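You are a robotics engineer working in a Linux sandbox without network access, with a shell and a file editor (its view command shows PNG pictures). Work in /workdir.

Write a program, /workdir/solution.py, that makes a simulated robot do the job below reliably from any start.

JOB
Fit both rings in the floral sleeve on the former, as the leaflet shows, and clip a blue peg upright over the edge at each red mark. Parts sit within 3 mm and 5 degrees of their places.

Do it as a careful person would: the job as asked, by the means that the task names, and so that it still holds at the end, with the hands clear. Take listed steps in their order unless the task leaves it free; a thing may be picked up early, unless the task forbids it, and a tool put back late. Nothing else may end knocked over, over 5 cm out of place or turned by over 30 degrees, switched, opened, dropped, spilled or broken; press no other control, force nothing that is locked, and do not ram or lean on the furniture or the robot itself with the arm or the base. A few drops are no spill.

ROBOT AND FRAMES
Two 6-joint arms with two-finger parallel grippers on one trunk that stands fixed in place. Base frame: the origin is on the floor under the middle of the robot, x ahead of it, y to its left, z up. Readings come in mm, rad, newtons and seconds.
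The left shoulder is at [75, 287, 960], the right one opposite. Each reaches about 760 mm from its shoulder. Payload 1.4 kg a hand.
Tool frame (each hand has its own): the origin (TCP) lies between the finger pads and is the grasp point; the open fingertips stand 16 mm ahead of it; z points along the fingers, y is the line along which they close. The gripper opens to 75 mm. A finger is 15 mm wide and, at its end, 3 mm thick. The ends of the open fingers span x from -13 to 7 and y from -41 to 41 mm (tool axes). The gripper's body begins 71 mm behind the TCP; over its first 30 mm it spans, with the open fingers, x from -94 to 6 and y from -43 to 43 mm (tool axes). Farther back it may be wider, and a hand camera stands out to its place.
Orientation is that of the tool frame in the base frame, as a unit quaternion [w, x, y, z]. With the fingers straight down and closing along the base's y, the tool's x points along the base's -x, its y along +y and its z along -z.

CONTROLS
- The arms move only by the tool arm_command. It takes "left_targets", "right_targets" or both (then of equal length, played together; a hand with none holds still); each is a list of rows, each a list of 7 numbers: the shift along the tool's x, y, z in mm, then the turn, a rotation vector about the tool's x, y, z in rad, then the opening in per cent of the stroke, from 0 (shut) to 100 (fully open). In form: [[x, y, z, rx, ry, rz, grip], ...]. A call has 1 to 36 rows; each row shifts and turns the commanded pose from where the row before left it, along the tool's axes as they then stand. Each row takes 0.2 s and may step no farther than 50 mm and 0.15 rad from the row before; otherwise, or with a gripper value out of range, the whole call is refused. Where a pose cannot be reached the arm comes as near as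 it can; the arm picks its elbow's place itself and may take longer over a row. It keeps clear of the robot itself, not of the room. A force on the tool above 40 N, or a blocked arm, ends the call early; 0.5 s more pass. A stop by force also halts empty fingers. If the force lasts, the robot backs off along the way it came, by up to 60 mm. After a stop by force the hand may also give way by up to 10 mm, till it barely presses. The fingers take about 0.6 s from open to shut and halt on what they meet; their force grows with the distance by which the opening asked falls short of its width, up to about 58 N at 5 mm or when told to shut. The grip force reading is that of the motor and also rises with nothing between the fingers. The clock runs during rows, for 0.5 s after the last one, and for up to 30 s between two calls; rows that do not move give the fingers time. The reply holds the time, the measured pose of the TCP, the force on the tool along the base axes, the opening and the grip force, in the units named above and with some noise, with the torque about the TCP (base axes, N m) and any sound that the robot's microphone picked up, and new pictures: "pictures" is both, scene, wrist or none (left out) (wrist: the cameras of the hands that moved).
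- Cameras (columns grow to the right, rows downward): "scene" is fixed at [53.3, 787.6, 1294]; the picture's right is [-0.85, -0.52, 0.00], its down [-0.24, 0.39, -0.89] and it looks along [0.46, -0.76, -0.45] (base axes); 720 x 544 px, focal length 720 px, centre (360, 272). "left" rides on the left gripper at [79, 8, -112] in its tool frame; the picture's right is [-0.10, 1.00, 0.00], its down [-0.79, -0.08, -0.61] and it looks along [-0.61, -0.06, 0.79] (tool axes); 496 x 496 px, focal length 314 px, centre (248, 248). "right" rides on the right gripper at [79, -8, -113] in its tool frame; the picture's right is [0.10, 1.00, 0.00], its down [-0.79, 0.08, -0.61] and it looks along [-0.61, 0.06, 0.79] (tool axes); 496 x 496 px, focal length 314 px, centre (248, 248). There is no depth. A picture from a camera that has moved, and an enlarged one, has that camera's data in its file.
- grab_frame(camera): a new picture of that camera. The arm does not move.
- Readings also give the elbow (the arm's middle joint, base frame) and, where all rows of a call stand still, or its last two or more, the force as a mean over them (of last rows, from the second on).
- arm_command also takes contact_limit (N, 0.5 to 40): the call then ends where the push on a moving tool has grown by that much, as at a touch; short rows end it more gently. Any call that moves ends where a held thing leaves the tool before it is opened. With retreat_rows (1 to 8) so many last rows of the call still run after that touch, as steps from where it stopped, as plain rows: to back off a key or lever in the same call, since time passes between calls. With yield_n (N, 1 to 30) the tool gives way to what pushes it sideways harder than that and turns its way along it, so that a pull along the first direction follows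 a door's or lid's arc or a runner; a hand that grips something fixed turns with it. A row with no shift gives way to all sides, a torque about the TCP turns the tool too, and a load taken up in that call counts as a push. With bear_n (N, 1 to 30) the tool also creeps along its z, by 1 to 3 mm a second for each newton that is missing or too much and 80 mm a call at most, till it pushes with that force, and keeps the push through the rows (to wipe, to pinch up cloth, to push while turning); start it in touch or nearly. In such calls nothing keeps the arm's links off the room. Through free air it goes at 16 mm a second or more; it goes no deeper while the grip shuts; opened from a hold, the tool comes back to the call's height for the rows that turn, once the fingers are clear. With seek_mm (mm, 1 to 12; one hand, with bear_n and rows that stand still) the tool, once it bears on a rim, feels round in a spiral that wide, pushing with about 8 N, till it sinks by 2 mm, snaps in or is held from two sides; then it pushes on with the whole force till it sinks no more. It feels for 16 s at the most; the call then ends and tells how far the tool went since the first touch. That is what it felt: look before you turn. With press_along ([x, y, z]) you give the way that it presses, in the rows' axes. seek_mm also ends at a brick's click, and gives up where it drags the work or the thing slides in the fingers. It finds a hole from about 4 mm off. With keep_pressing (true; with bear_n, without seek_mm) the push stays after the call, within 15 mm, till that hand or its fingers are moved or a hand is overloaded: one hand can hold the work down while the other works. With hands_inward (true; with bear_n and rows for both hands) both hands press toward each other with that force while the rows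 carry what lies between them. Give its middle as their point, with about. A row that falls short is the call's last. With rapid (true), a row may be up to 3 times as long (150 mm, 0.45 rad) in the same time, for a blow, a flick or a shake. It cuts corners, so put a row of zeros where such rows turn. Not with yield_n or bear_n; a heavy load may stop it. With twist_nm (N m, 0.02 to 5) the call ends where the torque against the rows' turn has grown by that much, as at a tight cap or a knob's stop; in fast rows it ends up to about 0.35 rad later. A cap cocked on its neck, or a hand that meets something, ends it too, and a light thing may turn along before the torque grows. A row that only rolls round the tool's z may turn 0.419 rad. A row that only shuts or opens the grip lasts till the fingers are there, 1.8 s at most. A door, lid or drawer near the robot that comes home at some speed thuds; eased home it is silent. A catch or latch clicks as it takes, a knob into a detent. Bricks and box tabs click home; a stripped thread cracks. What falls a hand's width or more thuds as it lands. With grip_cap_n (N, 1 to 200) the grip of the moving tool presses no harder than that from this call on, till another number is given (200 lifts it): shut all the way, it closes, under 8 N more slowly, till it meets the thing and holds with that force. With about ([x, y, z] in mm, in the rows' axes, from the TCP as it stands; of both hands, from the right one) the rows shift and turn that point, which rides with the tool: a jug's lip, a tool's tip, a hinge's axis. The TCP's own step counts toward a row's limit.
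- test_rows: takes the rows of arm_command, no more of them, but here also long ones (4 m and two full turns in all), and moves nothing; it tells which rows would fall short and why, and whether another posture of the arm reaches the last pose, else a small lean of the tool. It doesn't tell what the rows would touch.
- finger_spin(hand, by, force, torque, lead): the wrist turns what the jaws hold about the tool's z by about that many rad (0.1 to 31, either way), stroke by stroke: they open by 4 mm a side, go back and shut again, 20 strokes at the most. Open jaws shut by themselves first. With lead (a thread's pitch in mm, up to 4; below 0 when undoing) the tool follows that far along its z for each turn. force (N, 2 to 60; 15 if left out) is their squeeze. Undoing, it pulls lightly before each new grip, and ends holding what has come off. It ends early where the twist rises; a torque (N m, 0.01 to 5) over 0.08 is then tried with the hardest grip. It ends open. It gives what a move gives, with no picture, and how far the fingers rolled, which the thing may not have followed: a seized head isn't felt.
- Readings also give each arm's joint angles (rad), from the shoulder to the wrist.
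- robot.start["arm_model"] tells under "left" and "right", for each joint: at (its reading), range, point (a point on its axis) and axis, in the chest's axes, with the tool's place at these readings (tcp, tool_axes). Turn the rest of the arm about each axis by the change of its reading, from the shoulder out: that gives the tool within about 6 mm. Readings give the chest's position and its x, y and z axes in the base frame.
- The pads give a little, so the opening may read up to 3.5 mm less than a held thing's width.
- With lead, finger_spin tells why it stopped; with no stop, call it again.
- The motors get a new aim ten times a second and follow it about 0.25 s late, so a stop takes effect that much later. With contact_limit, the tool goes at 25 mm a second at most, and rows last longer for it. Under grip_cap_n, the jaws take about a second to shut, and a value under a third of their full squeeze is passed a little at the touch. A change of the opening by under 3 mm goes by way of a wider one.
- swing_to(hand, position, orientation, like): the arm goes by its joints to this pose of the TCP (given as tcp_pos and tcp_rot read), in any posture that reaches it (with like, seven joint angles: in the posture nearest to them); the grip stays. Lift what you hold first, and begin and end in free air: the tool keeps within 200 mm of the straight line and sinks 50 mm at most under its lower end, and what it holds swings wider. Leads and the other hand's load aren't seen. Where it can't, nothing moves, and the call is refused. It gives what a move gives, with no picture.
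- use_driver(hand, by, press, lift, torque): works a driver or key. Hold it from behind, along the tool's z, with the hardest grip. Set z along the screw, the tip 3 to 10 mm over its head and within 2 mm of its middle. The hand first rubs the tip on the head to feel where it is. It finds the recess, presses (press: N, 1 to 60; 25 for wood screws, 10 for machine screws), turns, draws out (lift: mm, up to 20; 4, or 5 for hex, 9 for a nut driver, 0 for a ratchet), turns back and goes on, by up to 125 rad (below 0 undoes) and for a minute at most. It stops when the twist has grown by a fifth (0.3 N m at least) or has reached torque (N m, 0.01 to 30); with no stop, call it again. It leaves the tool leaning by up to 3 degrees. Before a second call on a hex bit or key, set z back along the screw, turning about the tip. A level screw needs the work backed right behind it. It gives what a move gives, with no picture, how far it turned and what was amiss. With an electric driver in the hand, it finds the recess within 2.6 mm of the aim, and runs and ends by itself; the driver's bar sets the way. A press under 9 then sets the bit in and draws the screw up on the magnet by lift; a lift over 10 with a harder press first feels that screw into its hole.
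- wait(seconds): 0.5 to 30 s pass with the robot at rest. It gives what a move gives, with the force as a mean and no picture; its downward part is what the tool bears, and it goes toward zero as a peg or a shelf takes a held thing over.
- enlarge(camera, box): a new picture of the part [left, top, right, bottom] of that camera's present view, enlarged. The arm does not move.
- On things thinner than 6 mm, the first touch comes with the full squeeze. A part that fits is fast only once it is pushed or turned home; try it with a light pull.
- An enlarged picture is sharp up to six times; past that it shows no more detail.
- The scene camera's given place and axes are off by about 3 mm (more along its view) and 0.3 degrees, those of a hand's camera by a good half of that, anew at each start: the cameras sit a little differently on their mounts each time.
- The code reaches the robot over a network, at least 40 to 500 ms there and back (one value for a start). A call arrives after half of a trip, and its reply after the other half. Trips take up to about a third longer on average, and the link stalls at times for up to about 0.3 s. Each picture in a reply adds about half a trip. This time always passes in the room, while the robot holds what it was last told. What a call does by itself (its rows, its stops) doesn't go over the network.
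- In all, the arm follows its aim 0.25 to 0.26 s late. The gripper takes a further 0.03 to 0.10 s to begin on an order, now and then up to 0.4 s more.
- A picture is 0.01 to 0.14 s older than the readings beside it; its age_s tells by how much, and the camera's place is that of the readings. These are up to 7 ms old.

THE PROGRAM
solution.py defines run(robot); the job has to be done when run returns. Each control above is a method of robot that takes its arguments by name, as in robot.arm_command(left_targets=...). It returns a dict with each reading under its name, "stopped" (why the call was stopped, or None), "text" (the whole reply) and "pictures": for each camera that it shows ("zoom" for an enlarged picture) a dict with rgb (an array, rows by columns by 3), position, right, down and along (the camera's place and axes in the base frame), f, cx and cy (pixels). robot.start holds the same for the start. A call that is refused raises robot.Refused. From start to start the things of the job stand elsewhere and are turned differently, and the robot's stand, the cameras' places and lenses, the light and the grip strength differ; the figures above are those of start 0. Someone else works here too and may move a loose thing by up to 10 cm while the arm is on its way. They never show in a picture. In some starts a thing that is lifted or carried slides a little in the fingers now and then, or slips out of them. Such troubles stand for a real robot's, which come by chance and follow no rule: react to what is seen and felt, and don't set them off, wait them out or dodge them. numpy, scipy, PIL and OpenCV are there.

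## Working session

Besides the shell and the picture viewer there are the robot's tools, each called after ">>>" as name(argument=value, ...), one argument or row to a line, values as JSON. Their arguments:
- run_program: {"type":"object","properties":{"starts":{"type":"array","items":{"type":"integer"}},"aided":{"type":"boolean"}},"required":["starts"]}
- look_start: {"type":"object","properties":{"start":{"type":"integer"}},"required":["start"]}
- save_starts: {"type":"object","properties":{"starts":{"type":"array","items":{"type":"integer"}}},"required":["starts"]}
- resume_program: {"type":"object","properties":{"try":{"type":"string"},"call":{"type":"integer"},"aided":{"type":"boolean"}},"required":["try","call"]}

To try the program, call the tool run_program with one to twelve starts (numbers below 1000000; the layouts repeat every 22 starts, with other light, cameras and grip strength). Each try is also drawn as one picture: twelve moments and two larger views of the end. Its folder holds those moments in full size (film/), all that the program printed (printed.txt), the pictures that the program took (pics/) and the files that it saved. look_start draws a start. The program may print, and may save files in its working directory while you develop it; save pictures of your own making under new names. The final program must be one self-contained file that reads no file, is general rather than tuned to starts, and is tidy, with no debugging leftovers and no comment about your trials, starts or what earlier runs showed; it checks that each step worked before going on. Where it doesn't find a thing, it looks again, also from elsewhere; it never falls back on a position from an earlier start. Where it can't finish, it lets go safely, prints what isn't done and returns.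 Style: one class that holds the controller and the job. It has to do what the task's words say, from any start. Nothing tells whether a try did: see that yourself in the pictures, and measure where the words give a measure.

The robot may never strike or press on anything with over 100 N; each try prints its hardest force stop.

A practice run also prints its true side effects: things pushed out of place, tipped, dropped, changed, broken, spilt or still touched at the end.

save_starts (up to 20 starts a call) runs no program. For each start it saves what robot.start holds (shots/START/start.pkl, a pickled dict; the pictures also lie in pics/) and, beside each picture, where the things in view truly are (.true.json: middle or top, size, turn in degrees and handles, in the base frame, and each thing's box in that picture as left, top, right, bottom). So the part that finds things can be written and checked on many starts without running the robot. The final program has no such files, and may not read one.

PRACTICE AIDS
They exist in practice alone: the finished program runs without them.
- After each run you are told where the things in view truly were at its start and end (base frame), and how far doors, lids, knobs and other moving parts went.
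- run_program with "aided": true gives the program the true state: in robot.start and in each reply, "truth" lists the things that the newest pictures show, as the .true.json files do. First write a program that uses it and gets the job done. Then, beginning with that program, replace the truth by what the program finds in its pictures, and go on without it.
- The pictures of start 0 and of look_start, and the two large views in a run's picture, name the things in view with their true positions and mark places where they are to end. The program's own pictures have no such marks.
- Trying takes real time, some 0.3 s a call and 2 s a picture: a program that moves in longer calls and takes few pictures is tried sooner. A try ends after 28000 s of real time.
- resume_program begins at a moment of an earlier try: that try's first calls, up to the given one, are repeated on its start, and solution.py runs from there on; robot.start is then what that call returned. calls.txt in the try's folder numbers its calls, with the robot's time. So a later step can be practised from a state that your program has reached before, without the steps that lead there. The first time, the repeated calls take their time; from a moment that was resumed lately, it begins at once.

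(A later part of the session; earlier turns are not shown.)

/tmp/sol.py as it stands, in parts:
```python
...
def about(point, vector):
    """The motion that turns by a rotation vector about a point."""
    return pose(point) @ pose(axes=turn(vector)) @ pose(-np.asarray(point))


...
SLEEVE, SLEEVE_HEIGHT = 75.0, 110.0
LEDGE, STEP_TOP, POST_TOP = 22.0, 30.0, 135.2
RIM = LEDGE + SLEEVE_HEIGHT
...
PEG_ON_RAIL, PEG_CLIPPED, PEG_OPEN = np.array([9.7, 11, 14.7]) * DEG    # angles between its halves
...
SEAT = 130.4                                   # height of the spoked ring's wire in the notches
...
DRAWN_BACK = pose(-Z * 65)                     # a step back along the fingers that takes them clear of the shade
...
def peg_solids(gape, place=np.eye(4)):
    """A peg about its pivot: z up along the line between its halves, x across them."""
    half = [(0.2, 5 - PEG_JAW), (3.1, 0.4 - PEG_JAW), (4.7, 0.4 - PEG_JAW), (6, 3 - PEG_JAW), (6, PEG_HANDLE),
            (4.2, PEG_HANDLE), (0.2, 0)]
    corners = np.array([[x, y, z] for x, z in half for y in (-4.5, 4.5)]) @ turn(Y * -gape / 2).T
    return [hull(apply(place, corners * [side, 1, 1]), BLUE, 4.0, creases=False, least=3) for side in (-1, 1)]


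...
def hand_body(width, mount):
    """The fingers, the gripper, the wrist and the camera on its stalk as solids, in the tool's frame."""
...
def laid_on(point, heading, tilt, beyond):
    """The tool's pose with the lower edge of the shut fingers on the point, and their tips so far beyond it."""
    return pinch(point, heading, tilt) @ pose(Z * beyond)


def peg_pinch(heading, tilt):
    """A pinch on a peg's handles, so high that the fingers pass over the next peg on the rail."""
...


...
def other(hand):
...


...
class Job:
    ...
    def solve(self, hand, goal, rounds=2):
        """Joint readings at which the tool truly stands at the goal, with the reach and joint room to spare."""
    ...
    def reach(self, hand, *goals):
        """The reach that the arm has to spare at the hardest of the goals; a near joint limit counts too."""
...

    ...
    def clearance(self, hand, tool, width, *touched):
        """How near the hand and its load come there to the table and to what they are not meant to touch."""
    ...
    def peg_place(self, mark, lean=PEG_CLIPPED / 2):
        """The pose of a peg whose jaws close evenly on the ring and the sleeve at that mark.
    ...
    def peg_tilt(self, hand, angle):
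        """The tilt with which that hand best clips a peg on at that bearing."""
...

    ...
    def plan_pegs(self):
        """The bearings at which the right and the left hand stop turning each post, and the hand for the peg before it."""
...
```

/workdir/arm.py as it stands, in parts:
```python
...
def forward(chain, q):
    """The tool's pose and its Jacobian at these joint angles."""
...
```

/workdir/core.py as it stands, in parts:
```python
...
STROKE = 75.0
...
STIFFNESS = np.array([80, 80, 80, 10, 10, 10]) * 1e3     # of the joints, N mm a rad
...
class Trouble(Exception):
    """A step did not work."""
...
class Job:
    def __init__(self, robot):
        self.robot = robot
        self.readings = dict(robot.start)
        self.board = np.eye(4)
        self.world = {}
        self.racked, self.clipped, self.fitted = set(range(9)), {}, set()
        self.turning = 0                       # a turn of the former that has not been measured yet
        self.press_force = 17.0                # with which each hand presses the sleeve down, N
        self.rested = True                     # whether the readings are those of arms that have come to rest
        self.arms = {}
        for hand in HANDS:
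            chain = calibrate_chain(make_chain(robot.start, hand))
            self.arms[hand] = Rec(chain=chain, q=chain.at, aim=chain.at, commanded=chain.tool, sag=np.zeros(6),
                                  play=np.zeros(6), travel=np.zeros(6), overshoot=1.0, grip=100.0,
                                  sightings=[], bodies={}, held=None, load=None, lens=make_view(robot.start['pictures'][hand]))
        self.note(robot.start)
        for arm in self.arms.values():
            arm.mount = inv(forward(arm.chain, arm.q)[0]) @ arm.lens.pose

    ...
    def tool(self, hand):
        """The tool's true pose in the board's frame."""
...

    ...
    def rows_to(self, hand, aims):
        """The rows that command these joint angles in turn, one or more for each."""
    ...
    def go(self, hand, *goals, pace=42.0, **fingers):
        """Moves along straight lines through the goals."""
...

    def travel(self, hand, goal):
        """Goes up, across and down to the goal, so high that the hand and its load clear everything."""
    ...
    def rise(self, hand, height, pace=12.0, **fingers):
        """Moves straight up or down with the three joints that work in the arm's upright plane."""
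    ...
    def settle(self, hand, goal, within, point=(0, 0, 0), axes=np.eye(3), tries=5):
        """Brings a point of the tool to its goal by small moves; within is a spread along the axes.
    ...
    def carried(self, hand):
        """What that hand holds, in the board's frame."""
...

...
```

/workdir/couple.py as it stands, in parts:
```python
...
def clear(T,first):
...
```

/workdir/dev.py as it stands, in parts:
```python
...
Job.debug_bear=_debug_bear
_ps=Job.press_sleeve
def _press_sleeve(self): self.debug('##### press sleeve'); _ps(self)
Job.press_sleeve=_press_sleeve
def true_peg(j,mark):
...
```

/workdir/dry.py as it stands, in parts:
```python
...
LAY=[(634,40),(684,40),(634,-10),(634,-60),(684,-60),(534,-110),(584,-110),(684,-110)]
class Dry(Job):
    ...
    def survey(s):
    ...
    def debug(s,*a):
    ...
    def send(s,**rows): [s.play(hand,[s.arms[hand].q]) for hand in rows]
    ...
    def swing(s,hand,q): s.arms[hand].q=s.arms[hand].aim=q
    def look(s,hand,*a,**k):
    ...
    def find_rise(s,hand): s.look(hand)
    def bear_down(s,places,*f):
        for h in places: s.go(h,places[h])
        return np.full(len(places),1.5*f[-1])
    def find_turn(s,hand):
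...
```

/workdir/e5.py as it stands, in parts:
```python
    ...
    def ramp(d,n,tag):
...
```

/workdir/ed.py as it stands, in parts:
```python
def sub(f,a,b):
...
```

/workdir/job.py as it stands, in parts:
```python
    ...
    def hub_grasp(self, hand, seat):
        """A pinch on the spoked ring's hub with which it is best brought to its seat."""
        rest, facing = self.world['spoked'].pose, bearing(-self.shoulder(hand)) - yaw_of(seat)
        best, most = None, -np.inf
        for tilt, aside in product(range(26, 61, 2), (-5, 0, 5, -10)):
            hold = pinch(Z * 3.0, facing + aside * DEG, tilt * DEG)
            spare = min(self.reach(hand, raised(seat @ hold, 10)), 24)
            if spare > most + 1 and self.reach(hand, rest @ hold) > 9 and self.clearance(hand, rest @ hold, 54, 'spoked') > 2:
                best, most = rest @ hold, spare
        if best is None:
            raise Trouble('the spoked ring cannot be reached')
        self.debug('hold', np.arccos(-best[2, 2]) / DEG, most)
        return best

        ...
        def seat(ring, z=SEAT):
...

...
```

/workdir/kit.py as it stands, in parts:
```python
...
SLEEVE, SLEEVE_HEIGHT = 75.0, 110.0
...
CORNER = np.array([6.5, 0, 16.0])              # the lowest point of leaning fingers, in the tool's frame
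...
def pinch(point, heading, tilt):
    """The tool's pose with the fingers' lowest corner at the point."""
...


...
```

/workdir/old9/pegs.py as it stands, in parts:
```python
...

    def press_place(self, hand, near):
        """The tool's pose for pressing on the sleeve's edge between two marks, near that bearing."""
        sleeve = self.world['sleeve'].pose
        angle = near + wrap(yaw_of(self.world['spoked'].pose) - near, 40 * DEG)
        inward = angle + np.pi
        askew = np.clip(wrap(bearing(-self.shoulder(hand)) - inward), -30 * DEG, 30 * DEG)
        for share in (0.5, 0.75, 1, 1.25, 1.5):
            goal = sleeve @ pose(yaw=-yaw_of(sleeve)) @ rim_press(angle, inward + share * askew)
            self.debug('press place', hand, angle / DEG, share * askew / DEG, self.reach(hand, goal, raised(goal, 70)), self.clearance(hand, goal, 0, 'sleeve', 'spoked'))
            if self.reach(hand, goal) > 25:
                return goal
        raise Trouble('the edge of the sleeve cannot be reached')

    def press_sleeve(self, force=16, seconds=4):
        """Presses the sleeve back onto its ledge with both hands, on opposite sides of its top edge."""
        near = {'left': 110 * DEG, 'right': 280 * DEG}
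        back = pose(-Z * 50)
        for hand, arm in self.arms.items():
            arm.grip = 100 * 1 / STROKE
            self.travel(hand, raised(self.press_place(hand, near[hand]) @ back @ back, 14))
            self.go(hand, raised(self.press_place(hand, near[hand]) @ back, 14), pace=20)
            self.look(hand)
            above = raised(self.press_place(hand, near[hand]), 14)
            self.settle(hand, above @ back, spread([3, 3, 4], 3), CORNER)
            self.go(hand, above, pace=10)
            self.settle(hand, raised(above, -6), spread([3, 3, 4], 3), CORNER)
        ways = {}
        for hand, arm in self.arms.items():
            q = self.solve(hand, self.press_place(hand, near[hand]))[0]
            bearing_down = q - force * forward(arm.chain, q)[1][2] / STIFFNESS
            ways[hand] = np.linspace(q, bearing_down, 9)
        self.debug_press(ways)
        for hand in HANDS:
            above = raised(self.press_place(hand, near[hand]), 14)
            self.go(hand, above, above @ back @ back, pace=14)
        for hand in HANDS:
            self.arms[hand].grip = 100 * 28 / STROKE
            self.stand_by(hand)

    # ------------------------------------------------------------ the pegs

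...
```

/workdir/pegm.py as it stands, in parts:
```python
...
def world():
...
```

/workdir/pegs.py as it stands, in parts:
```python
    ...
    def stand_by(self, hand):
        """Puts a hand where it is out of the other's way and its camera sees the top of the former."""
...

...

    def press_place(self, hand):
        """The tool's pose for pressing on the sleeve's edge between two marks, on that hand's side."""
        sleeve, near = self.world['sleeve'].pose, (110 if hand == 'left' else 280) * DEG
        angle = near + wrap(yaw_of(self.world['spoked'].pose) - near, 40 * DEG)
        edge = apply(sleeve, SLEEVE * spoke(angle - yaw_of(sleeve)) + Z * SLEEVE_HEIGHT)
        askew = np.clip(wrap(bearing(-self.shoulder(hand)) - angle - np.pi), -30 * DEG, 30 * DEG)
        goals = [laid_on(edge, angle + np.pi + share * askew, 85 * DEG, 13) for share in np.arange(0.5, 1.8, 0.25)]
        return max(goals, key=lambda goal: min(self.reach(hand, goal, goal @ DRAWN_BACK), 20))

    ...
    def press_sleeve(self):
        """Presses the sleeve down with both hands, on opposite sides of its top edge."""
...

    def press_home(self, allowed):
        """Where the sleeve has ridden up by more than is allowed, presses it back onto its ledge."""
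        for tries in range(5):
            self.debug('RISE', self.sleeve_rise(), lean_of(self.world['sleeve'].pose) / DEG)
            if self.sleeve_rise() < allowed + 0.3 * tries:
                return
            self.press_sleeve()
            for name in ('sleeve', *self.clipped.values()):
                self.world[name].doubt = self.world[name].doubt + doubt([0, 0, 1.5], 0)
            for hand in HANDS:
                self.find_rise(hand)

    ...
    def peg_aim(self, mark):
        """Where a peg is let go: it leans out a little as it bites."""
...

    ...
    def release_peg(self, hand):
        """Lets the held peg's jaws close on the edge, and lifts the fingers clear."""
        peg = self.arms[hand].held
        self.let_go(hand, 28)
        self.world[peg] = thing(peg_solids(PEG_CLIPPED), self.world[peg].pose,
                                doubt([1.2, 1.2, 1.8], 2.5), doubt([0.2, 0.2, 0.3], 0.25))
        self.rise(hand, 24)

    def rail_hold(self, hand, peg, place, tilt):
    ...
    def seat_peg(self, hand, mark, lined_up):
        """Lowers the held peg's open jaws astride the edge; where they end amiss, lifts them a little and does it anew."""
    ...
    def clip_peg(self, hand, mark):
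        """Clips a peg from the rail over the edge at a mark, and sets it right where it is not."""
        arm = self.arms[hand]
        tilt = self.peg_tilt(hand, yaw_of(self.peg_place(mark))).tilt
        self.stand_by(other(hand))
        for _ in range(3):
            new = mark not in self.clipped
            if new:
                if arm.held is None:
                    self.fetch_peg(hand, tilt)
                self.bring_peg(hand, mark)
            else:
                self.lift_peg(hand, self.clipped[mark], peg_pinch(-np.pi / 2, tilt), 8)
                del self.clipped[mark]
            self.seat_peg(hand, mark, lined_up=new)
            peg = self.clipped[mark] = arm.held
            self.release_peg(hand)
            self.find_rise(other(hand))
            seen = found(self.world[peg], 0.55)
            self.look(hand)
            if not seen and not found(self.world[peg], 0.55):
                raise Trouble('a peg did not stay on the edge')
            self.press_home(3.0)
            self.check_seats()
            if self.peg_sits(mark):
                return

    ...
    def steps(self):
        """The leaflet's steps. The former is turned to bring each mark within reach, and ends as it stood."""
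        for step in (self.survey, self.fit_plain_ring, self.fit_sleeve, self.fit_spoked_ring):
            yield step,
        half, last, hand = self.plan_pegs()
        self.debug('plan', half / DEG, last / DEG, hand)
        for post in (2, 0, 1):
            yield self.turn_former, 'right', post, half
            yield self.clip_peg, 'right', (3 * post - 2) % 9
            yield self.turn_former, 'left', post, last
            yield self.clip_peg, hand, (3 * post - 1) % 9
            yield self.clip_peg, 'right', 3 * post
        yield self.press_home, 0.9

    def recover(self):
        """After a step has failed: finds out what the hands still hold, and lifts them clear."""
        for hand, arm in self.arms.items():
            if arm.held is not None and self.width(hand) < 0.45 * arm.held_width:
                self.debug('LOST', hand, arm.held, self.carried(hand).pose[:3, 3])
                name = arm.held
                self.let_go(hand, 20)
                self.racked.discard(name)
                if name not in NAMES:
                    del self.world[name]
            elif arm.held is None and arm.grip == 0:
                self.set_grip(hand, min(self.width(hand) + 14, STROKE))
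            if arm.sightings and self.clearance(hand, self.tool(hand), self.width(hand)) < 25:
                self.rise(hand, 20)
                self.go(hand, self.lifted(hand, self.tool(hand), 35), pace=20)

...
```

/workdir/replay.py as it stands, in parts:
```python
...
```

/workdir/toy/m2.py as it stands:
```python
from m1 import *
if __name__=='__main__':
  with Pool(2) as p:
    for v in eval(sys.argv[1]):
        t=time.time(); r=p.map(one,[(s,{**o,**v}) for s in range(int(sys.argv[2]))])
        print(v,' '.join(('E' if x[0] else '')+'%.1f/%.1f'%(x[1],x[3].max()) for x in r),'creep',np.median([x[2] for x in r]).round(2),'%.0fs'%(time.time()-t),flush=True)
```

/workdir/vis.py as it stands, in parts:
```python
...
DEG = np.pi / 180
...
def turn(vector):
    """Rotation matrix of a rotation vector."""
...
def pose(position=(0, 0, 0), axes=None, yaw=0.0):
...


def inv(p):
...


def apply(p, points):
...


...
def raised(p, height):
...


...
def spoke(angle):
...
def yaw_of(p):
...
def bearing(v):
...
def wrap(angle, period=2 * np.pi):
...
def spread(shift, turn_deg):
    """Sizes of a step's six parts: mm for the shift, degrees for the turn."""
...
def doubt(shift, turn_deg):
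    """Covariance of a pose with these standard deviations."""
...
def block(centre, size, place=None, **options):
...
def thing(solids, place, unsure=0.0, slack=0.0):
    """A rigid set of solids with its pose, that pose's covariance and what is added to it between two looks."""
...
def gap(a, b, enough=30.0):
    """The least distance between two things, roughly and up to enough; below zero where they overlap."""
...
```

```bash
cd /workdir && grep -n "def gap" -A14 vis.py; grep -n "def thing" -A16 vis.py; cat > dry5.py <<'EOF'
from dry import *
def body(j,h,w,T):
    return thing(hand_body(w,j.arms[h].mount)+[block([-42, 0, -82], [106, 130, 62],pitch=10)],T)
for k in sys.argv[1]:
    lay=LAY[int(k)]; j=Dry(lay); j.survey(); j.world.pop('plain')
    j.world['sleeve'].pose=pose(Z*(LEDGE)); j.world['spoked'].pose=pose(Z*SEAT)
    half,last,h8=j.plan_pegs(); print('=====',lay,round(half/DEG),round(last/DEG),h8)
    for n,hand,mark,yaw in ((6,'right',0,last),(7,'right',1,half-120*DEG),(8,h8,2,last-120*DEG)):
        j.world['spoked'].pose=pose(Z*SEAT,yaw=yaw); j.world['former'].pose=pose(yaw=yaw)
        for m in range(9): j.world.pop(m,None)
        j.clipped={}
        for m in [4,5,6,7,8,0,1,2,3][:n]:
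            j.world[m]=thing(peg_solids(PEG_CLIPPED),j.peg_place(m)); j.clipped[m]=m
        a=yaw_of(j.peg_place(mark)); tilt=j.peg_tilt(hand,a).tilt; T=j.peg_place(mark)@peg_pinch(-np.pi/2,tilt); B=body(j,hand,28,T)
        j.swing(hand,j.solve(hand,T)[0])
        o=other(hand); print(n,hand,round(a/DEG),'tilt',round(tilt/DEG))
        for da in ((-20,-60,-100) if o=='left' else (100,140,180)):
            ang=a+da*DEG; out=[]
            for sk in range(-60,61,15):
                g=laid_on(SLEEVE*spoke(ang)+Z*RIM,ang+np.pi+sk*DEG,85*DEG,13); r=j.reach(o,g,g@DRAWN_BACK)
                if r>0: out.append('%d:%.0f/%.0f/%.0f'%(sk,r,j.clearance(o,g,1,'sleeve','spoked'),gap(body(j,o,1,g),B)))
            print('    ',round(ang/DEG),*out)
EOF
python3 dry5.py 01234567
```

```text
271:def gap(a, b, enough=30.0):
272-    """The least distance between two things, roughly and up to enough; below zero where they overlap."""
273-    gaps = [enough]
274-    if np.linalg.norm(apply(a.pose, a.middle) - apply(b.pose, b.middle)) > a.radius + b.radius + enough:
275-        return enough
276-    for item, points in ((a, apply(inv(a.pose) @ b.pose, b.cloud)), (b, apply(inv(b.pose) @ a.pose, a.cloud))):
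277-        points = points[((points > item.cloud.min(0) - enough) & (points < item.cloud.max(0) + enough)).all(1)]
278-        for s in item.solids if len(points) else []:
279-            if s.kind == 'hull':
280-                gaps.append((s.planes[:, :3] @ points.T + s.planes[:, 3:]).max(0).min())
281-            elif s.kind == 'drum':
282-                out = np.hypot(points[:, 0], points[:, 1]) - s.radius
283-                gaps.append(np.max([np.abs(out) if s.hollow else out, s.low - points[:, 2], points[:, 2] - s.high], 0).min())
284-    return min(gaps)
285-
253:def thing(solids, place, unsure=0.0, slack=0.0):
254-    """A rigid set of solids with its pose, that pose's covariance and what is added to it between two looks."""
255-    cloud = np.concatenate([s.cloud for s in solids])
256-    middle = (cloud.min(0) + cloud.max(0)) / 2
257-    return Rec(solids=solids, pose=place, doubt=np.zeros((6, 6)) + unsure, slack=slack, cloud=cloud, middle=middle,
258-               radius=np.linalg.norm(cloud - middle, axis=1).max() + 2, seen=0, share=0.0)
259-
260-
261-def moved(item, place, unsure=None):
262-    return Rec(**{**vars(item), 'pose': place, 'doubt': item.doubt if unsure is None else unsure})
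263-
264-
265-def reframed(item, frame):
266-    """The thing, given in that frame, in the frame's outer axes."""
267-    both = block_diag(frame[:3, :3], frame[:3, :3])
268-    return moved(item, frame @ item.pose, both @ item.doubt @ both.T)
269-
===== (634, 40) 200 120 left
6 right 140 tilt 54
     120 -15:38/9/14 0:98/12/8 15:79/9/-3 30:59/6/-17 45:56/3/-21 60:70/-2/-31
     80 30:54/6/21 45:114/3/5 60:96/-2/-11
     40 60:1/-2/30
7 right 140 tilt 54
     120 -15:38/9/14 0:98/12/8 15:79/9/-3 30:59/6/-17 45:56/3/-21 60:70/-2/-31
     80 30:54/6/21 45:114/3/5 60:96/-2/-11
     40 60:1/-2/30
8 left 100 tilt 44
     200 -45:34/3/-18 -30:93/6/-9 -15:93/9/16 0:72/9/30 15:67/3/30 30:78/6/30 45:107/3/30 60:68/-2/30
     240 -60:98/-2/13 -45:76/3/24 -30:71/6/30 -15:83/9/30 0:111/12/30 15:70/9/30 30:17/6/30
     280 -60:101/-2/30 -45:99/3/30 -30:67/6/30 -15:24/9/30
===== (684, 40) 200 120 left
6 right 140 tilt 64
     120 -15:39/9/15 0:98/12/10 15:104/9/3 30:83/6/-12 45:79/3/-27 60:91/-2/-30
     80 30:27/6/22 45:64/3/5 60:92/-2/-10
     40
7 right 140 tilt 64
     120 -15:39/9/15 0:98/12/10 15:104/9/4 30:83/6/-12 45:79/3/-27 60:91/-2/-30
     80 30:27/6/22 45:64/3/5 60:92/-2/-10
     40
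8 left 100 tilt 56
     200 -45:48/3/-22 -30:89/6/-10 -15:110/9/8 0:91/9/17 15:89/3/23 30:103/6/29 45:98/3/30 60:62/-2/30
     240 -60:106/-2/2 -45:98/3/14 -30:95/6/25 -15:108/9/30 0:88/12/30 15:52/9/30
     280 -60:74/-2/30 -45:51/3/30 -30:17/6/30
===== (634, -10) 190 120 left
6 right 140 tilt 48
     120 -30:11/6/17 -15:58/9/14 0:112/12/5 15:80/9/-6 30:66/6/-18 45:68/3/-21 60:87/-2/-30
     80 15:20/9/30 30:72/6/19 45:107/3/4 60:98/-2/-10
     40
7 right 130 tilt 50
     110 -15:21/9/14 0:75/12/7 15:105/9/-5 30:79/6/-18 45:69/3/-19 60:76/-2/-30
     70 30:31/6/19 45:72/3/4 60:103/-2/-10
     30
8 left 100 tilt 54
     200 -45:46/3/-21 -30:107/6/-12 -15:74/9/12 0:57/9/19 15:56/3/28 30:73/6/30 45:108/3/30 60:47/-2/30
     240 -60:80/-2/2 -45:63/3/14 -30:63/6/24 -15:79/9/30 0:111/12/30 15:50/9/30
     280 -60:97/-2/30 -45:110/3/30 -30:65/6/30 -15:10/9/30
===== (634, -60) 170 120 right
6 right 140 tilt 42
     120 -30:23/6/17 -15:78/9/13 0:111/12/3 15:85/9/-8 30:76/6/-16 45:83/3/-23 60:106/-2/-27
     80 15:21/9/30 30:62/6/16 45:94/3/2 60:104/-2/-12
     40
7 right 110 tilt 52
     90 0:13/12/8 15:63/9/-4 30:98/6/-17 45:103/3/-19 60:91/-2/-30
     50 60:24/-2/-11
     10
8 right 100 tilt 56
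     80 15:21/9/-2 30:62/6/-16 45:94/3/-23 60:104/-2/-31
     40
     0
===== (684, -60) 170 125 right
6 right 145 tilt 52
     125 -30:25/6/17 -15:65/9/14 0:96/12/8 15:103/9/-4 30:97/6/-18 45:107/3/-19 60:88/-2/-30
     85 30:32/6/20 45:61/3/5 60:78/-2/-11
     45
7 right 110 tilt 62
     90 15:14/9/2 30:49/6/-13 45:75/3/-28 60:87/-2/-31
     50
     10
8 right 105 tilt 64
     85 30:32/6/-12 45:61/3/-27 60:78/-2/-30
     45
     5
===== (534, -110) 160 120 right
6 right 140 tilt 36
     120 -45:7/3/17 -30:48/6/14 -15:101/9/8 0:66/12/0 15:50/9/-9 30:51/6/-14 45:69/3/-20 60:102/-2/-23
     80 0:12/12/30 15:58/9/25 30:112/6/13 45:81/3/-1 60:67/-2/-15
     40 45:26/3/30 60:68/-2/29
7 right 100 tilt 36
     80 0:12/12/0 15:58/9/-9 30:112/6/-14 45:81/3/-19 60:67/-2/-22
     40 45:26/3/-1 60:68/-2/-15
     0
8 right 100 tilt 36
     80 0:12/12/0 15:58/9/-9 30:112/6/-14 45:81/3/-19 60:67/-2/-22
     40 45:26/3/-1 60:68/-2/-15
     0
===== (584, -110) 160 120 right
6 right 140 tilt 36
     120 -30:43/6/14 -15:103/9/8 0:90/12/0 15:71/9/-9 30:69/6/-14 45:83/3/-20 60:114/-2/-23
     80 15:54/9/25 30:96/6/13 45:105/3/-1 60:89/-2/-15
     40 60:21/-2/29
7 right 100 tilt 42
     80 15:54/9/-7 30:96/6/-16 45:105/3/-23 60:89/-2/-27
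     40 60:21/-2/-12
     0
8 right 100 tilt 42
     80 15:54/9/-7 30:96/6/-16 45:105/3/-23 60:89/-2/-27
     40 60:21/-2/-12
     0
===== (684, -110) 160 125 right
6 right 145 tilt 48
     125 -30:12/6/17 -15:50/9/14 0:78/12/5 15:94/9/-6 30:95/6/-18 45:82/3/-21 60:57/-2/-30
     85 30:18/6/19 45:45/3/4 60:58/-2/-10
     45
7 right 100 tilt 60
     80 30:1/6/-15 45:31/3/-29 60:49/-2/-31
     40
     0
8 right 105 tilt 58
     85 30:18/6/-15 45:45/3/-26 60:58/-2/-31
     45
     5
```

```bash
cd /workdir && cat > dry5.py <<'EOF'
from dry import *
def body(j,h,w,T):
    return thing(hand_body(w,j.arms[h].mount)+[block([-44, 0, -75], [100, 100, 30],pitch=10)],T)
for k in sys.argv[1]:
    lay=LAY[int(k)]; j=Dry(lay); j.survey(); j.world.pop('plain')
    j.world['sleeve'].pose=pose(Z*(LEDGE)); j.world['spoked'].pose=pose(Z*SEAT)
    half,last,h8=j.plan_pegs(); print('=====',lay,round(half/DEG),round(last/DEG),h8, 'right peg tilt at', [(a,round(j.peg_tilt('right',a*DEG).tilt/DEG),round(j.peg_tilt('right',a*DEG).cost)) for a in (120,150,160)],'left',[(a,round(j.peg_tilt('left',a*DEG).tilt/DEG),round(j.peg_tilt('left',a*DEG).cost)) for a in (90,100)])
    for n,hand,mark,yaw in ((6,'right',0,last),(8,h8,2,last-120*DEG)):
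        j.world['spoked'].pose=pose(Z*SEAT,yaw=yaw); j.world['former'].pose=pose(yaw=yaw)
        for m in range(9): j.world.pop(m,None)
        j.clipped={}
        for m in [4,5,6,7,8,0,1,2,3][:n]:
            j.world[m]=thing(peg_solids(PEG_CLIPPED),j.peg_place(m)); j.clipped[m]=m
        a=yaw_of(j.peg_place(mark)); tilt=j.peg_tilt(hand,a).tilt; T=j.peg_place(mark)@peg_pinch(-np.pi/2,tilt); B=body(j,hand,28,T)
        j.swing(hand,j.solve(hand,T)[0])
        o=other(hand); print(n,hand,round(a/DEG),'tilt',round(tilt/DEG))
        for da in ((-20,) if n==8 else (-60,)):
          for roll in (-90,-60,-30,0,30,60,90):
            ang=a+da*DEG; out=[]
            for sk in range(0,41,5):
                e=SLEEVE*spoke(ang)+Z*RIM
                g=laid_on(e,ang+np.pi+sk*DEG,87*DEG,13); g=about(e,g[:3,2]*roll*DEG)@g; r=j.reach(o,g,g@pose(-Z*45))
                if r>0: out.append('%d:%.0f/%.0f/%.0f'%(sk,r,j.clearance(o,g,1,'sleeve','spoked'),gap(body(j,o,1,g),B,50)))
            print('    ',round(ang/DEG),'roll',roll,*out)
EOF
python3 dry5.py 34567
```

```text
===== (634, -60) 170 120 right right peg tilt at [(120, 48, 48), (150, 42, 42), (160, 42, 42)] left [(90, 64, 71), (100, 64, 71)]
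6 right 140 tilt 42
     80 roll -90 25:4/0/50 30:19/0/50 35:34/1/50 40:48/1/50
     80 roll -60 25:12/1/41 30:27/0/38 35:41/1/34 40:55/1/33
     80 roll -30 20:15/3/48 25:29/3/43 30:43/3/39 35:56/3/36 40:69/3/34
     80 roll 0 10:9/10/47 15:24/9/45 20:38/8/40 25:52/7/35 30:64/6/30 35:76/6/26 40:87/6/21
     80 roll 30 10:21/0/43 15:40/-1/39 20:60/-2/32 25:74/-1/27 30:85/-3/24 35:95/-4/17 40:104/-4/12
     80 roll 60 5:6/-2/50 10:22/-3/44 15:41/-3/39 20:62/-3/33 25:83/-3/26 30:99/-4/22 35:104/-4/16 40:95/-4/10
     80 roll 90 10:22/-3/43 15:41/-4/40 20:62/-3/38 25:76/-2/32 30:81/-3/28 35:85/-4/24 40:79/-4/19
8 right 100 tilt 56
     80 roll -90 25:4/0/26 30:19/0/24 35:34/1/22 40:48/1/20
     80 roll -60 25:12/1/23 30:27/0/20 35:41/1/18 40:55/1/16
     80 roll -30 20:15/3/23 25:29/3/21 30:43/3/18 35:56/3/14 40:69/3/13
     80 roll 0 10:9/10/6 15:24/9/5 20:38/8/3 25:52/7/1 30:64/6/0 35:76/6/-4 40:87/6/-10
     80 roll 30 10:21/-0/3 15:40/-1/1 20:60/-2/0 25:74/-2/-2 30:85/-3/-4 35:95/-4/-7 40:104/-4/-9
     80 roll 60 5:6/-3/8 10:22/-3/9 15:41/-3/8 20:62/-3/8 25:83/-3/4 30:99/-3/-3 35:104/-3/-10 40:95/-5/-11
     80 roll 90 10:22/-3/21 15:41/-4/19 20:62/-3/19 25:76/-3/16 30:81/-3/14 35:85/-3/12 40:79/-4/9
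===== (684, -60) 170 125 right right peg tilt at [(120, 58, 58), (150, 54, 54), (160, 56, 56)] left [(90, 72, 124), (100, 72, 124)]
6 right 145 tilt 52
     85 roll -90 35:6/1/50 40:19/1/50
     85 roll -60 35:12/1/35 40:26/1/33
     85 roll -30 25:1/3/43 30:14/3/40 35:26/3/38 40:38/3/35
     85 roll 0 20:9/8/44 25:22/7/39 30:34/6/33 35:45/6/27 40:55/6/22
     85 roll 30 10:6/0/45 15:19/-1/40 20:32/-2/35 25:43/-1/29 30:53/-3/25 35:63/-4/21 40:70/-4/15
     85 roll 60 5:9/-2/50 10:23/-3/45 15:36/-3/41 20:47/-3/34 25:58/-3/30 30:67/-4/23 35:75/-4/19 40:81/-4/14
     85 roll 90 5:14/-3/45 10:28/-3/44 15:40/-4/41 20:51/-3/37 25:61/-2/31 30:70/-3/28 35:77/-4/25 40:83/-4/19
8 right 105 tilt 64
     85 roll -90 35:6/1/20 40:19/1/20
     85 roll -60 35:12/1/17 40:26/1/15
     85 roll -30 25:1/3/21 30:14/3/19 35:26/3/17 40:38/3/14
     85 roll 0 20:9/8/4 25:22/7/3 30:34/6/1 35:45/6/-2 40:55/6/-9
     85 roll 30 10:6/-0/3 15:19/-1/2 20:32/-2/0 25:43/-2/-2 30:53/-3/-4 35:63/-4/-8 40:70/-4/-12
     85 roll 60 5:9/-3/10 10:23/-3/11 15:36/-3/9 20:47/-3/9 25:58/-3/5 30:67/-3/-2 35:75/-3/-9 40:81/-5/-11
     85 roll 90 5:14/-3/24 10:28/-3/18 15:40/-4/17 20:51/-3/16 25:61/-3/13 30:70/-3/10 35:77/-3/9 40:83/-4/7
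===== (534, -110) 160 120 right right peg tilt at [(120, 36, 36), (150, 36, 36), (160, 36, 36)] left [(90, 58, 58), (100, 58, 58)]
6 right 140 tilt 36
     80 roll -90 0:0/-3/49 5:23/-3/50 10:39/-2/50 15:56/-1/50 20:74/0/50 25:88/0/50 30:99/0/50 35:84/1/50 40:71/1/50
     80 roll -60 0:9/-2/50 5:23/-1/50 10:40/-1/50 15:58/-0/50 20:76/0/45 25:95/1/41 30:107/0/37 35:93/1/33 40:81/1/31
     80 roll -30 0:9/2/50 5:25/3/50 10:42/3/50 15:60/3/50 20:79/3/48 25:99/3/42 30:106/3/38 35:94/3/35 40:84/3/33
     80 roll 0 0:10/12/43 5:26/11/45 10:44/10/43 15:64/9/39 20:84/8/35 25:105/7/31 30:97/6/27 35:87/6/23 40:79/6/18
     80 roll 30 0:10/2/50 5:27/1/47 10:47/0/40 15:67/-1/36 20:89/-2/30 25:92/-1/26 30:82/-3/20 35:73/-4/15 40:66/-4/10
     80 roll 60 0:10/-2/48 5:28/-2/47 10:48/-3/42 15:70/-3/35 20:85/-3/30 25:72/-3/24 30:62/-4/19 35:54/-4/12 40:47/-4/8
     80 roll 90 5:28/-3/45 10:49/-3/42 15:70/-4/40 20:68/-3/37 25:54/-2/31 30:44/-3/27 35:36/-4/22 40:29/-4/19
8 right 100 tilt 36
     80 roll -90 0:0/-3/31 5:23/-3/30 10:39/-2/28 15:56/-1/28 20:74/0/27 25:88/0/26 30:99/0/24 35:84/1/22 40:71/1/20
     80 roll -60 0:9/-2/32 5:23/-2/31 10:40/-1/29 15:58/0/28 20:76/0/27 25:95/1/25 30:107/0/23 35:93/1/20 40:81/1/17
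     80 roll -30 0:9/2/24 5:25/3/21 10:42/3/19 15:60/3/18 20:79/3/17 25:99/3/13 30:106/3/12 35:94/3/11 40:84/3/10
     80 roll 0 0:10/12/8 5:26/11/6 10:44/10/4 15:64/9/2 20:84/8/1 25:105/7/0 30:97/6/-2 35:87/6/-5 40:79/6/-10
     80 roll 30 0:10/2/7 5:27/1/5 10:47/-0/4 15:67/-1/3 20:89/-2/0 25:92/-2/-1 30:82/-3/-3 35:73/-4/-5 40:66/-4/-6
     80 roll 60 0:10/-3/9 5:28/-3/8 10:48/-3/7 15:70/-3/8 20:85/-3/4 25:72/-3/2 30:62/-3/-1 35:54/-3/-1 40:47/-5/-1
     80 roll 90 5:28/-3/25 10:49/-3/24 15:70/-4/24 20:68/-3/24 25:54/-3/20 30:44/-3/20 35:36/-3/17 40:29/-4/15
===== (584, -110) 160 120 right right peg tilt at [(120, 36, 36), (150, 36, 36), (160, 36, 36)] left [(90, 66, 78), (100, 66, 78)]
6 right 140 tilt 36
     80 roll -90 15:11/-1/50 20:26/0/50 25:41/0/50 30:56/0/50 35:70/1/50 40:83/1/50
     80 roll -60 10:4/-1/50 15:19/-0/50 20:34/0/45 25:49/1/41 30:63/0/37 35:76/1/33 40:89/1/31
     80 roll -30 5:6/3/50 10:22/3/50 15:37/3/50 20:51/3/48 25:65/3/42 30:78/3/38 35:90/3/35 40:102/3/33
     80 roll 0 5:22/11/45 10:40/10/43 15:59/9/39 20:73/8/35 25:86/7/31 30:97/6/27 35:108/6/23 40:106/6/18
     80 roll 30 0:7/2/50 5:23/1/47 10:42/0/40 15:62/-1/36 20:83/-2/30 25:104/-1/26 30:110/-3/20 35:100/-4/15 40:92/-4/10
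     80 roll 60 0:7/-2/48 5:24/-2/47 10:43/-3/42 15:64/-3/35 20:86/-3/30 25:102/-3/24 30:91/-4/19 35:82/-4/12 40:75/-4/8
     80 roll 90 5:24/-3/45 10:43/-3/42 15:64/-4/40 20:77/-3/37 25:82/-2/31 30:74/-3/27 35:65/-4/22 40:58/-4/19
8 right 100 tilt 42
     80 roll -90 15:11/-1/28 20:26/0/27 25:41/0/25 30:56/0/24 35:70/1/24 40:83/1/20
     80 roll -60 10:4/-1/30 15:19/0/29 20:34/0/28 25:49/1/25 30:63/0/22 35:76/1/20 40:89/1/17
     80 roll -30 5:6/3/25 10:22/3/24 15:37/3/22 20:51/3/19 25:65/3/15 30:78/3/14 35:90/3/14 40:102/3/10
     80 roll 0 5:22/11/7 10:40/10/5 15:59/9/3 20:73/8/2 25:86/7/1 30:97/6/-1 35:108/6/-5 40:106/6/-10
     80 roll 30 0:7/2/7 5:23/1/6 10:42/-0/4 15:62/-1/3 20:83/-2/0 25:104/-2/-1 30:110/-3/-3 35:100/-4/-5 40:92/-4/-7
     80 roll 60 0:7/-3/10 5:24/-3/8 10:43/-3/7 15:64/-3/8 20:86/-3/5 25:102/-3/2 30:91/-3/-2 35:82/-3/-5 40:75/-5/-5
     80 roll 90 5:24/-3/24 10:43/-3/26 15:64/-4/26 20:77/-3/24 25:82/-3/20 30:74/-3/17 35:65/-3/15 40:58/-4/14
===== (684, -110) 160 125 right right peg tilt at [(120, 52, 52), (150, 50, 50), (160, 54, 54)] left [(90, 72, 1194), (100, 72, 1194)]
6 right 145 tilt 48
     85 roll -90 40:7/1/50
     85 roll -60 35:1/1/35 40:13/1/33
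     85 roll -30 30:2/3/39 35:14/3/37 40:24/3/35
     85 roll 0 25:9/7/37 30:20/6/32 35:30/6/27 40:39/6/22
     85 roll 30 15:7/-1/40 20:18/-2/35 25:29/-1/28 30:38/-3/24 35:46/-4/19 40:53/-4/13
     85 roll 60 10:11/-3/45 15:23/-3/40 20:33/-3/34 25:43/-3/29 30:51/-4/23 35:57/-4/19 40:63/-4/12
     85 roll 90 5:3/-3/45 10:15/-3/44 15:27/-4/41 20:37/-3/38 25:46/-2/31 30:54/-3/28 35:60/-4/24 40:64/-4/19
8 right 105 tilt 58
     85 roll -90 40:7/1/19
     85 roll -60 35:1/1/17 40:13/1/15
     85 roll -30 30:2/3/19 35:14/3/16 40:24/3/12
     85 roll 0 25:9/7/1 30:20/6/0 35:30/6/-4 40:39/6/-10
     85 roll 30 15:7/-1/1 20:18/-2/-0 25:29/-2/-2 30:38/-3/-4 35:46/-4/-7 40:53/-4/-9
     85 roll 60 10:11/-3/9 15:23/-3/8 20:33/-3/8 25:43/-3/4 30:51/-3/-3 35:57/-3/-10 40:63/-5/-11
     85 roll 90 5:3/-3/24 10:15/-3/19 15:27/-4/18 20:37/-3/19 25:46/-3/15 30:54/-3/12 35:60/-3/11 40:64/-4/8
```

```bash
cd /workdir && mkdir -p old10 && cp vis.py arm.py kit.py core.py job.py pegs.py dev.py old10/ && cat ed.py && python3 - <<'EOF'
s=open('pegs.py').read()
a=s.index("    def press_place(self, hand):"); b=s.index("    def press_home(self, allowed):")
s=s[:a]+'''    def press_place(self, hand, near):
        """The tool's pose for pressing on the sleeve's edge between two marks, near that bearing."""
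        sleeve = self.world['sleeve'].pose
        angle = near + wrap(yaw_of(self.world['spoked'].pose) - near, 40 * DEG)
        edge = apply(sleeve, SLEEVE * spoke(angle - yaw_of(sleeve)) + Z * SLEEVE_HEIGHT)
        goals = [laid_on(edge, angle + (180 + askew) * DEG, 85 * DEG, 13) for askew in sorted(range(-35, 36, 5), key=abs)]
        return max(goals, key=lambda goal: min(self.reach(hand, goal, goal @ DRAWN_BACK), 25))

    def reach_over_edge(self, hand, near):
        """Brings the shut fingers level between two pegs, just over the sleeve's edge."""
        self.arms[hand].grip = 100 * 1 / STROKE
        self.travel(hand, raised(self.press_place(hand, near), 14) @ DRAWN_BACK)
        self.look(hand)
        place = self.press_place(hand, near)
        self.debug('press place', hand, bearing(place[:3, 2]) / DEG, self.reach(hand, place), self.reach(hand, place @ DRAWN_BACK), self.clearance(hand, place, 1, 'sleeve', 'spoked'))
        self.settle(hand, raised(place, 14) @ DRAWN_BACK, spread([3, 3, 4], 3), CORNER)
        self.pressing[hand] = place
        self.go(hand, raised(place, 14), pace=10)
        self.settle(hand, raised(place, 8), spread([3, 3, 4], 3), CORNER)

    def bear_down(self, *forces):
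        """The hands over the edge press down with these forces, a row for each."""
        rows = {}
        for hand, place in self.pressing.items():
            q = self.solve(hand, place)[0]
            rows[hand] = self.rows_to(hand, q - np.outer(forces, forward(self.arms[hand].chain, q)[1][2] / STIFFNESS))
        self.borne = 0
        self.send(**rows)
        self.borne = forces[-1]
        self.debug_bear(self.pressing, forces)

    def press_on(self, *forces, **bearings):
        """Lays the named hands on the sleeve's edge near their bearings, and presses with these forces in turn."""
        for hand, near in bearings.items():
            self.reach_over_edge(hand, near)
        self.bear_down(-0.5, 0, 1, 2, 3)
        for hand, place in self.pressing.items():
            if not -12 < (apply(self.tool(hand), CORNER) - apply(place, CORNER))[2] < 6:
                raise Trouble('the fingers do not rest on the edge of the sleeve')
        self.bear_down(*forces)

    def lift_off(self):
        """Takes the hands that press off the sleeve's edge."""
        if self.borne > 0:
            self.bear_down(*np.arange(-1, self.borne - 1, 2.5)[::-1])
        places, self.pressing = self.pressing, {}
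        for hand, place in places.items():
            self.go(hand, raised(place, 14), raised(place, 14) @ DRAWN_BACK, pace=14)
        for hand in places:
            self.arms[hand].grip = 100 * 28 / STROKE
            self.stand_by(hand)

    def hold_down(self, hand, mark):
        """Holds the sleeve down while the other hand clips a peg on at that mark, if there is room for both hands.

        Once the pegs reach more than half round, the snap of one more can set the sleeve riding up.
        """
        angle = yaw_of(self.peg_place(mark))
        if len(self.clipped) >= 5 and (hand == 'right' or angle > 122 * DEG):
            self.press_on(5.5, 8, 10, **{hand: angle - 60 * DEG if hand == 'left' else angle + 140 * DEG})

'''+s[b:]
s=s.replace('''            self.press_sleeve()
            for name''','''            ramp = np.linspace(3, self.press_force, 6)
            try:
                self.press_on(*ramp[1:], *[self.press_force] * 8, *ramp[-2::-1], 1, -1, left=110 * DEG, right=280 * DEG)
            except Trouble as trouble:
                print(f'press_home: {trouble}')
                self.press_force *= 0.9
            self.lift_off()
            for name''')
s=s.replace('''            self.seat_peg(hand, mark, lined_up=new)
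''','''            self.hold_down(other(hand), mark)
            self.debug_held(hand, mark)
            self.seat_peg(hand, mark, lined_up=new)
''')
s=s.replace('''                                doubt([1.2, 1.2, 1.8], 2.5), doubt([0.2, 0.2, 0.3], 0.25))
        self.rise(hand, 24)''','''                                doubt([1.2, 1.2, 1.8], 2.5), doubt([0.2, 0.2, 0.3], 0.25))
        self.lift_off()
        self.rise(hand, 24)''')
s=s.replace('''and lifts them clear."""
        for hand, arm''','''and lifts them clear."""
        self.lift_off()
        for hand, arm''')
s=s.replace('''            yield self.turn_former, 'right', post, half
            yield self.clip_peg, 'right', (3 * post - 2) % 9
''','''            yield self.turn_former, 'right', post, 200 * DEG if post == 1 and half < 185 * DEG else half
            yield self.clip_peg, 'right', (3 * post - 2) % 9
            yield self.turn_former, 'right', post, half
''')
open('pegs.py','w').write(s)
s=open('core.py').read()
s=s.replace('''        self.rested = True                     #''','''        self.pressing, self.borne = {}, 0      # where hands lie on the sleeve's edge, and how hard they press
        self.rested = True                     #''',1)
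open('core.py','w').write(s)
s=open('kit.py').read()
import re
s=re.sub(r'PEG_TOP = .*\n','',s)
open('kit.py','w').write(s)
s=open('dev.py').read()
s=s.replace('''_ps=Job.press_sleeve
def _press_sleeve(self): self.debug('##### press sleeve'); _ps(self)
Job.press_sleeve=_press_sleeve''','''_ps=Job.press_on
def _press_on(self,*a,**k): self.debug('##### press sleeve' if len(k)==2 else '## hold down'); _ps(self,*a,**k)
Job.press_on=_press_on
def _debug_held(self,hand,mark):
    if self.pressing:
        a=self.peg_aim(mark); b=self.carried(hand).pose; self.look(hand)
        self.debug('held moved',(self.peg_aim(mark)[:3,3]-a[:3,3])@a[:3,:3],(self.carried(hand).pose[:3,3]-b[:3,3])@a[:3,:3])
Job.debug_held=_debug_held''')
open('dev.py','w').write(s)
s=open('job.py').read()
s=s.replace('''        for tilt, aside in product(range(26, 61, 2), (-5, 0, 5, -10)):
            hold = pinch(Z * 3.0, facing + aside * DEG, tilt * DEG)
            spare = min(self.reach(hand, raised(seat @ hold, 10)), 24)
            if spare > most + 1 and self.reach(hand, rest @ hold) > 9 and self.clearance(hand, rest @ hold, 54, 'spoked') > 2:
                best, most = rest @ hold, spare
''','''        for tilt, aside in product(range(26, 61, 2), (0, -5, 5, 10, 15, 20)):
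            hold = pinch(Z * 3.0, facing + aside * DEG, tilt * DEG)
            grasp, merit = rest @ hold, min(self.reach(hand, raised(seat @ hold, 10)), 24)
            if merit > most + 1 and self.reach(hand, grasp) > 9 and self.clearance(hand, grasp, 54, 'spoked') > 1.5:
                merit -= 2 * max(16 - min(self.clearance(hand, raised(grasp, z), 54, 'spoked', 'board') for z in (0, 25)), 0)
                if merit > most + 1:
                    best, most = grasp, merit
''')
s=s.replace('''"""A pinch on the spoked ring's hub with which it is best brought to its seat."""''','''"""A pinch on the spoked ring's hub that keeps clear of the rail's pegs, and with which its seat is best reached."""''')
s=s.replace("self.debug('hold', np.arccos(-best[2, 2]) / DEG, most)","self.debug('hold', np.arccos(-best[2, 2]) / DEG, (bearing(best[:3, 2]) - facing) / DEG, most, self.clearance(hand, seat @ inv(rest) @ best, 52, 'spoked'))")
open('job.py','w').write(s)
s=open('dry.py').read()
s=s.replace('''    def bear_down(s,places,*f):
        for h in places: s.go(h,places[h])
        return np.full(len(places),1.5*f[-1])''','''    def bear_down(s,*f):
        for h in s.pressing: s.go(h,s.pressing[h])''')
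open('dry.py','w').write(s)
EOF
python3 build.py m2.py && (python3 dry.py 0123 > /tmp/d1.txt & python3 dry.py 4567 > /tmp/d2.txt; wait); cat /tmp/d1.txt /tmp/d2.txt | grep "=====\|hold \|press place\|ARMS\|UNREACH\|TROUBLE\|time\|Done\|Not done\|Error" | cut -c1-150
```

```text
def sub(f,a,b):
    s=open(f).read(); assert s.count(a)==1,(f,a,s.count(a)); open(f,'w').write(s.replace(a,b))
def between(f,a,b,new):
    s=open(f).read(); i=s.index(a); k=s.index(b,i+1); open(f,'w').write(s[:i]+new+s[k:])
========= (634, 40)
[90] hold 54.0 5.0 24 6.5
[352] ## hold down
[352] ARMS left 40 press_on reach_over_edge travel
[357] press place left -75.0 57.8 35.8 6.8
[357] ARMS left 28 press_on reach_over_edge go
[367] ARMS left 27 release_peg lift_off go
[369] ARMS left 44 lift_off stand_by travel
[417] ## hold down
[417] ARMS left 44 press_on reach_over_edge travel
[422] press place left -75.0 57.8 35.8 6.2
[422] ARMS left 28 press_on reach_over_edge go
[432] ARMS left 26 release_peg lift_off go
[434] ARMS left 43 lift_off stand_by travel
[459] ARMS left 38 lift_peg straddle_peg travel
[466] ARMS left 41 fetch_peg lift_peg rise
[467] ARMS left 40 clip_peg bring_peg travel
[479] ## hold down
[484] press place right 60.0 129.3 111.0 12.0
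[539] ## hold down
[539] ARMS left 41 press_on reach_over_edge travel
[543] press place left -75.0 57.8 35.8 6.8
[543] ARMS left 29 press_on reach_over_edge go
[553] ARMS left 28 release_peg lift_off go
[556] ARMS left 44 lift_off stand_by travel
Done.
time 569.0000000000003 looks 114 calls 202 cpu 9.724997321999998
========= (684, 40)
[92] hold 60.0 5.0 5.1 6.1
[373] ## hold down
[373] ARMS left 44 press_on reach_over_edge travel
[378] press place left -70.0 26.8 47.5 6.0
[378] ARMS left 25 press_on reach_over_edge go
[388] ARMS left 23 release_peg lift_off go
[441] ## hold down
[446] press place left -70.0 26.8 47.5 6.1
[446] ARMS left 25 press_on reach_over_edge go
[456] ARMS left 24 release_peg lift_off go
[504] ## hold down
[509] press place right 60.0 87.9 130.9 12.0
[566] ## hold down
[566] ARMS left 44 press_on reach_over_edge travel
[571] press place left -70.0 26.8 47.5 6.0
[571] ARMS left 25 press_on reach_over_edge go
[581] ARMS left 24 release_peg lift_off go
Done.
time 596.8000000000004 looks 116 calls 212 cpu 9.847416048
========= (634, -10)
[92] hold 48.0 10.0 24 6.9
[354] ## hold down
[354] ARMS left 38 press_on reach_over_edge travel
[358] press place left -80.0 44.0 35.6 7.9
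[358] ARMS left 31 press_on reach_over_edge go
[368] ARMS left 28 release_peg lift_off go
[371] ARMS left 40 lift_off stand_by travel
[411] ## hold down
[411] ARMS left 29 press_on reach_over_edge travel
[416] press place left -80.0 31.1 36.6 6.1
[416] ARMS left 27 press_on reach_over_edge go
[425] ARMS left 25 release_peg lift_off go
[428] ARMS left 28 lift_off stand_by travel
[473] ## hold down
[477] press place right 60.0 126.0 111.4 12.0
[524] ## hold down
[524] ARMS left 37 press_on reach_over_edge travel
[529] press place left -80.0 44.0 35.6 7.7
[529] ARMS left 31 press_on reach_over_edge go
[539] ARMS left 28 release_peg lift_off go
[541] ARMS left 39 lift_off stand_by travel
Done.
time 554.3000000000003 looks 112 calls 195 cpu 8.615962979000003
========= (634, -60)
[92] hold 44.0 15.0 24 6.8
[196] ARMS right 44 clip_peg bring_peg travel
[213] ARMS right 43 clip_peg release_peg rise
[217] ARMS right 44 lift_peg straddle_peg travel
[317] ARMS right 44 clip_peg bring_peg travel
[333] ARMS right 43 clip_peg release_peg rise
[337] ARMS right 44 lift_peg straddle_peg travel
[357] ## hold down
[357] ARMS left 37 press_on reach_over_edge travel
[362] press place left -80.0 36.4 52.7 7.9
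[362] ARMS left 33 press_on reach_over_edge go
[372] ARMS left 30 release_peg lift_off go
[374] ARMS left 38 lift_off stand_by travel
[412] ## hold down
[412] ARMS left 42 press_on reach_over_edge travel
[417] press place left -80.0 36.4 52.7 7.9
[417] ARMS left 33 press_on reach_over_edge go
[427] ARMS left 30 release_peg lift_off go
[429] ARMS left 38 lift_off stand_by travel
[487] ARMS right 44 clip_peg bring_peg travel
[502] ARMS right 43 clip_peg release_peg rise
[528] ## hold down
[528] ARMS left 37 press_on reach_over_edge travel
[532] press place left -80.0 36.4 52.7 7.6
[532] ARMS left 33 press_on reach_over_edge go
[542] ARMS left 30 release_peg lift_off go
[545] ARMS left 38 lift_off stand_by travel
Done.
time 557.8000000000003 looks 112 calls 196 cpu 8.801783201000003
========= (684, -60)
[92] hold 56.0 15.0 24 6.6
[359] ## hold down
[363] press place left -65.0 32.2 70.1 6.1
[363] ARMS left 27 press_on reach_over_edge go
[373] ARMS left 24 release_peg lift_off go
[414] ## hold down
[419] press place left -65.0 25.7 63.5 5.3
[419] ARMS left 24 press_on reach_over_edge go
[429] ARMS left 21 release_peg lift_off go
[544] ## hold down
[549] press place left -65.0 32.2 70.1 6.1
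[549] ARMS left 27 press_on reach_over_edge go
[558] ARMS left 23 release_peg lift_off go
Done.
time 573.7000000000002 looks 113 calls 201 cpu 10.264814098
========= (534, -110)
[90] hold 26.0 0.0 24 6.7
[143] ARMS right 44 clip_peg bring_peg travel
[266] ARMS right 44 clip_peg bring_peg travel
[357] ## hold down
[357] ARMS left 40 press_on reach_over_edge travel
[362] press place left -90.0 63.0 39.7 10.1
[362] ARMS left 35 press_on reach_over_edge go
[371] ARMS left 35 release_peg lift_off go
[374] ARMS left 43 lift_off stand_by travel
[413] ## hold down
[413] ARMS left 44 press_on reach_over_edge travel
[418] press place left -90.0 63.0 39.7 10.1
[418] ARMS left 35 press_on reach_over_edge go
[428] ARMS left 35 release_peg lift_off go
[430] ARMS left 43 lift_off stand_by travel
[521] ## hold down
[521] ARMS left 40 press_on reach_over_edge travel
[525] press place left -90.0 63.0 39.7 9.9
[525] ARMS left 35 press_on reach_over_edge go
[535] ARMS left 35 release_peg lift_off go
[537] ARMS left 42 lift_off stand_by travel
Done.
time 550.4000000000003 looks 111 calls 194 cpu 8.119933679
========= (584, -110)
[90] hold 30.0 5.0 24 6.6
[144] ARMS right 41 clip_peg bring_peg travel
[164] ARMS right 44 turn_former stand_by travel
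[195] ARMS right 43 clip_peg bring_peg travel
[215] ARMS right 44 lift_peg straddle_peg travel
[266] ARMS right 42 clip_peg bring_peg travel
[286] ARMS right 44 turn_former stand_by travel
[317] ARMS right 45 clip_peg bring_peg travel
[337] ARMS right 44 lift_peg straddle_peg travel
[358] ## hold down
[358] ARMS left 34 press_on reach_over_edge travel
[363] press place left -90.0 43.5 36.1 10.1
[363] ARMS left 35 press_on reach_over_edge go
[373] ARMS left 34 release_peg lift_off go
[375] ARMS left 36 lift_off stand_by travel
[415] ## hold down
[415] ARMS left 38 press_on reach_over_edge travel
[419] press place left -90.0 43.5 36.1 10.1
[419] ARMS left 35 press_on reach_over_edge go
[429] ARMS left 34 release_peg lift_off go
[431] ARMS left 36 lift_off stand_by travel
[483] ARMS right 45 clip_peg bring_peg travel
[502] ARMS right 44 lift_peg straddle_peg travel
[524] ## hold down
[524] ARMS left 34 press_on reach_over_edge travel
[528] press place left -90.0 43.5 36.1 10.1
[528] ARMS left 35 press_on reach_over_edge go
[538] ARMS left 34 release_peg lift_off go
[540] ARMS left 36 lift_off stand_by travel
Done.
time 553.7000000000005 looks 111 calls 195 cpu 8.261937817
========= (684, -110)
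[92] hold 52.0 20.0 24 6.8
[361] ## hold down
[365] press place left -59.9 28.6 76.1 5.3
[365] ARMS left 25 press_on reach_over_edge go
[375] ARMS left 22 release_peg lift_off go
[417] ## hold down
[422] press place left -64.9 12.2 54.5 5.4
[422] ARMS left 24 press_on reach_over_edge go
[431] ARMS left 21 release_peg lift_off go
[525] ## hold down
[530] press place left -59.9 28.6 76.1 5.5
[530] ARMS left 25 press_on reach_over_edge go
[539] ARMS left 22 release_peg lift_off go
Done.
time 554.3000000000003 looks 111 calls 195 cpu 9.20401729
```

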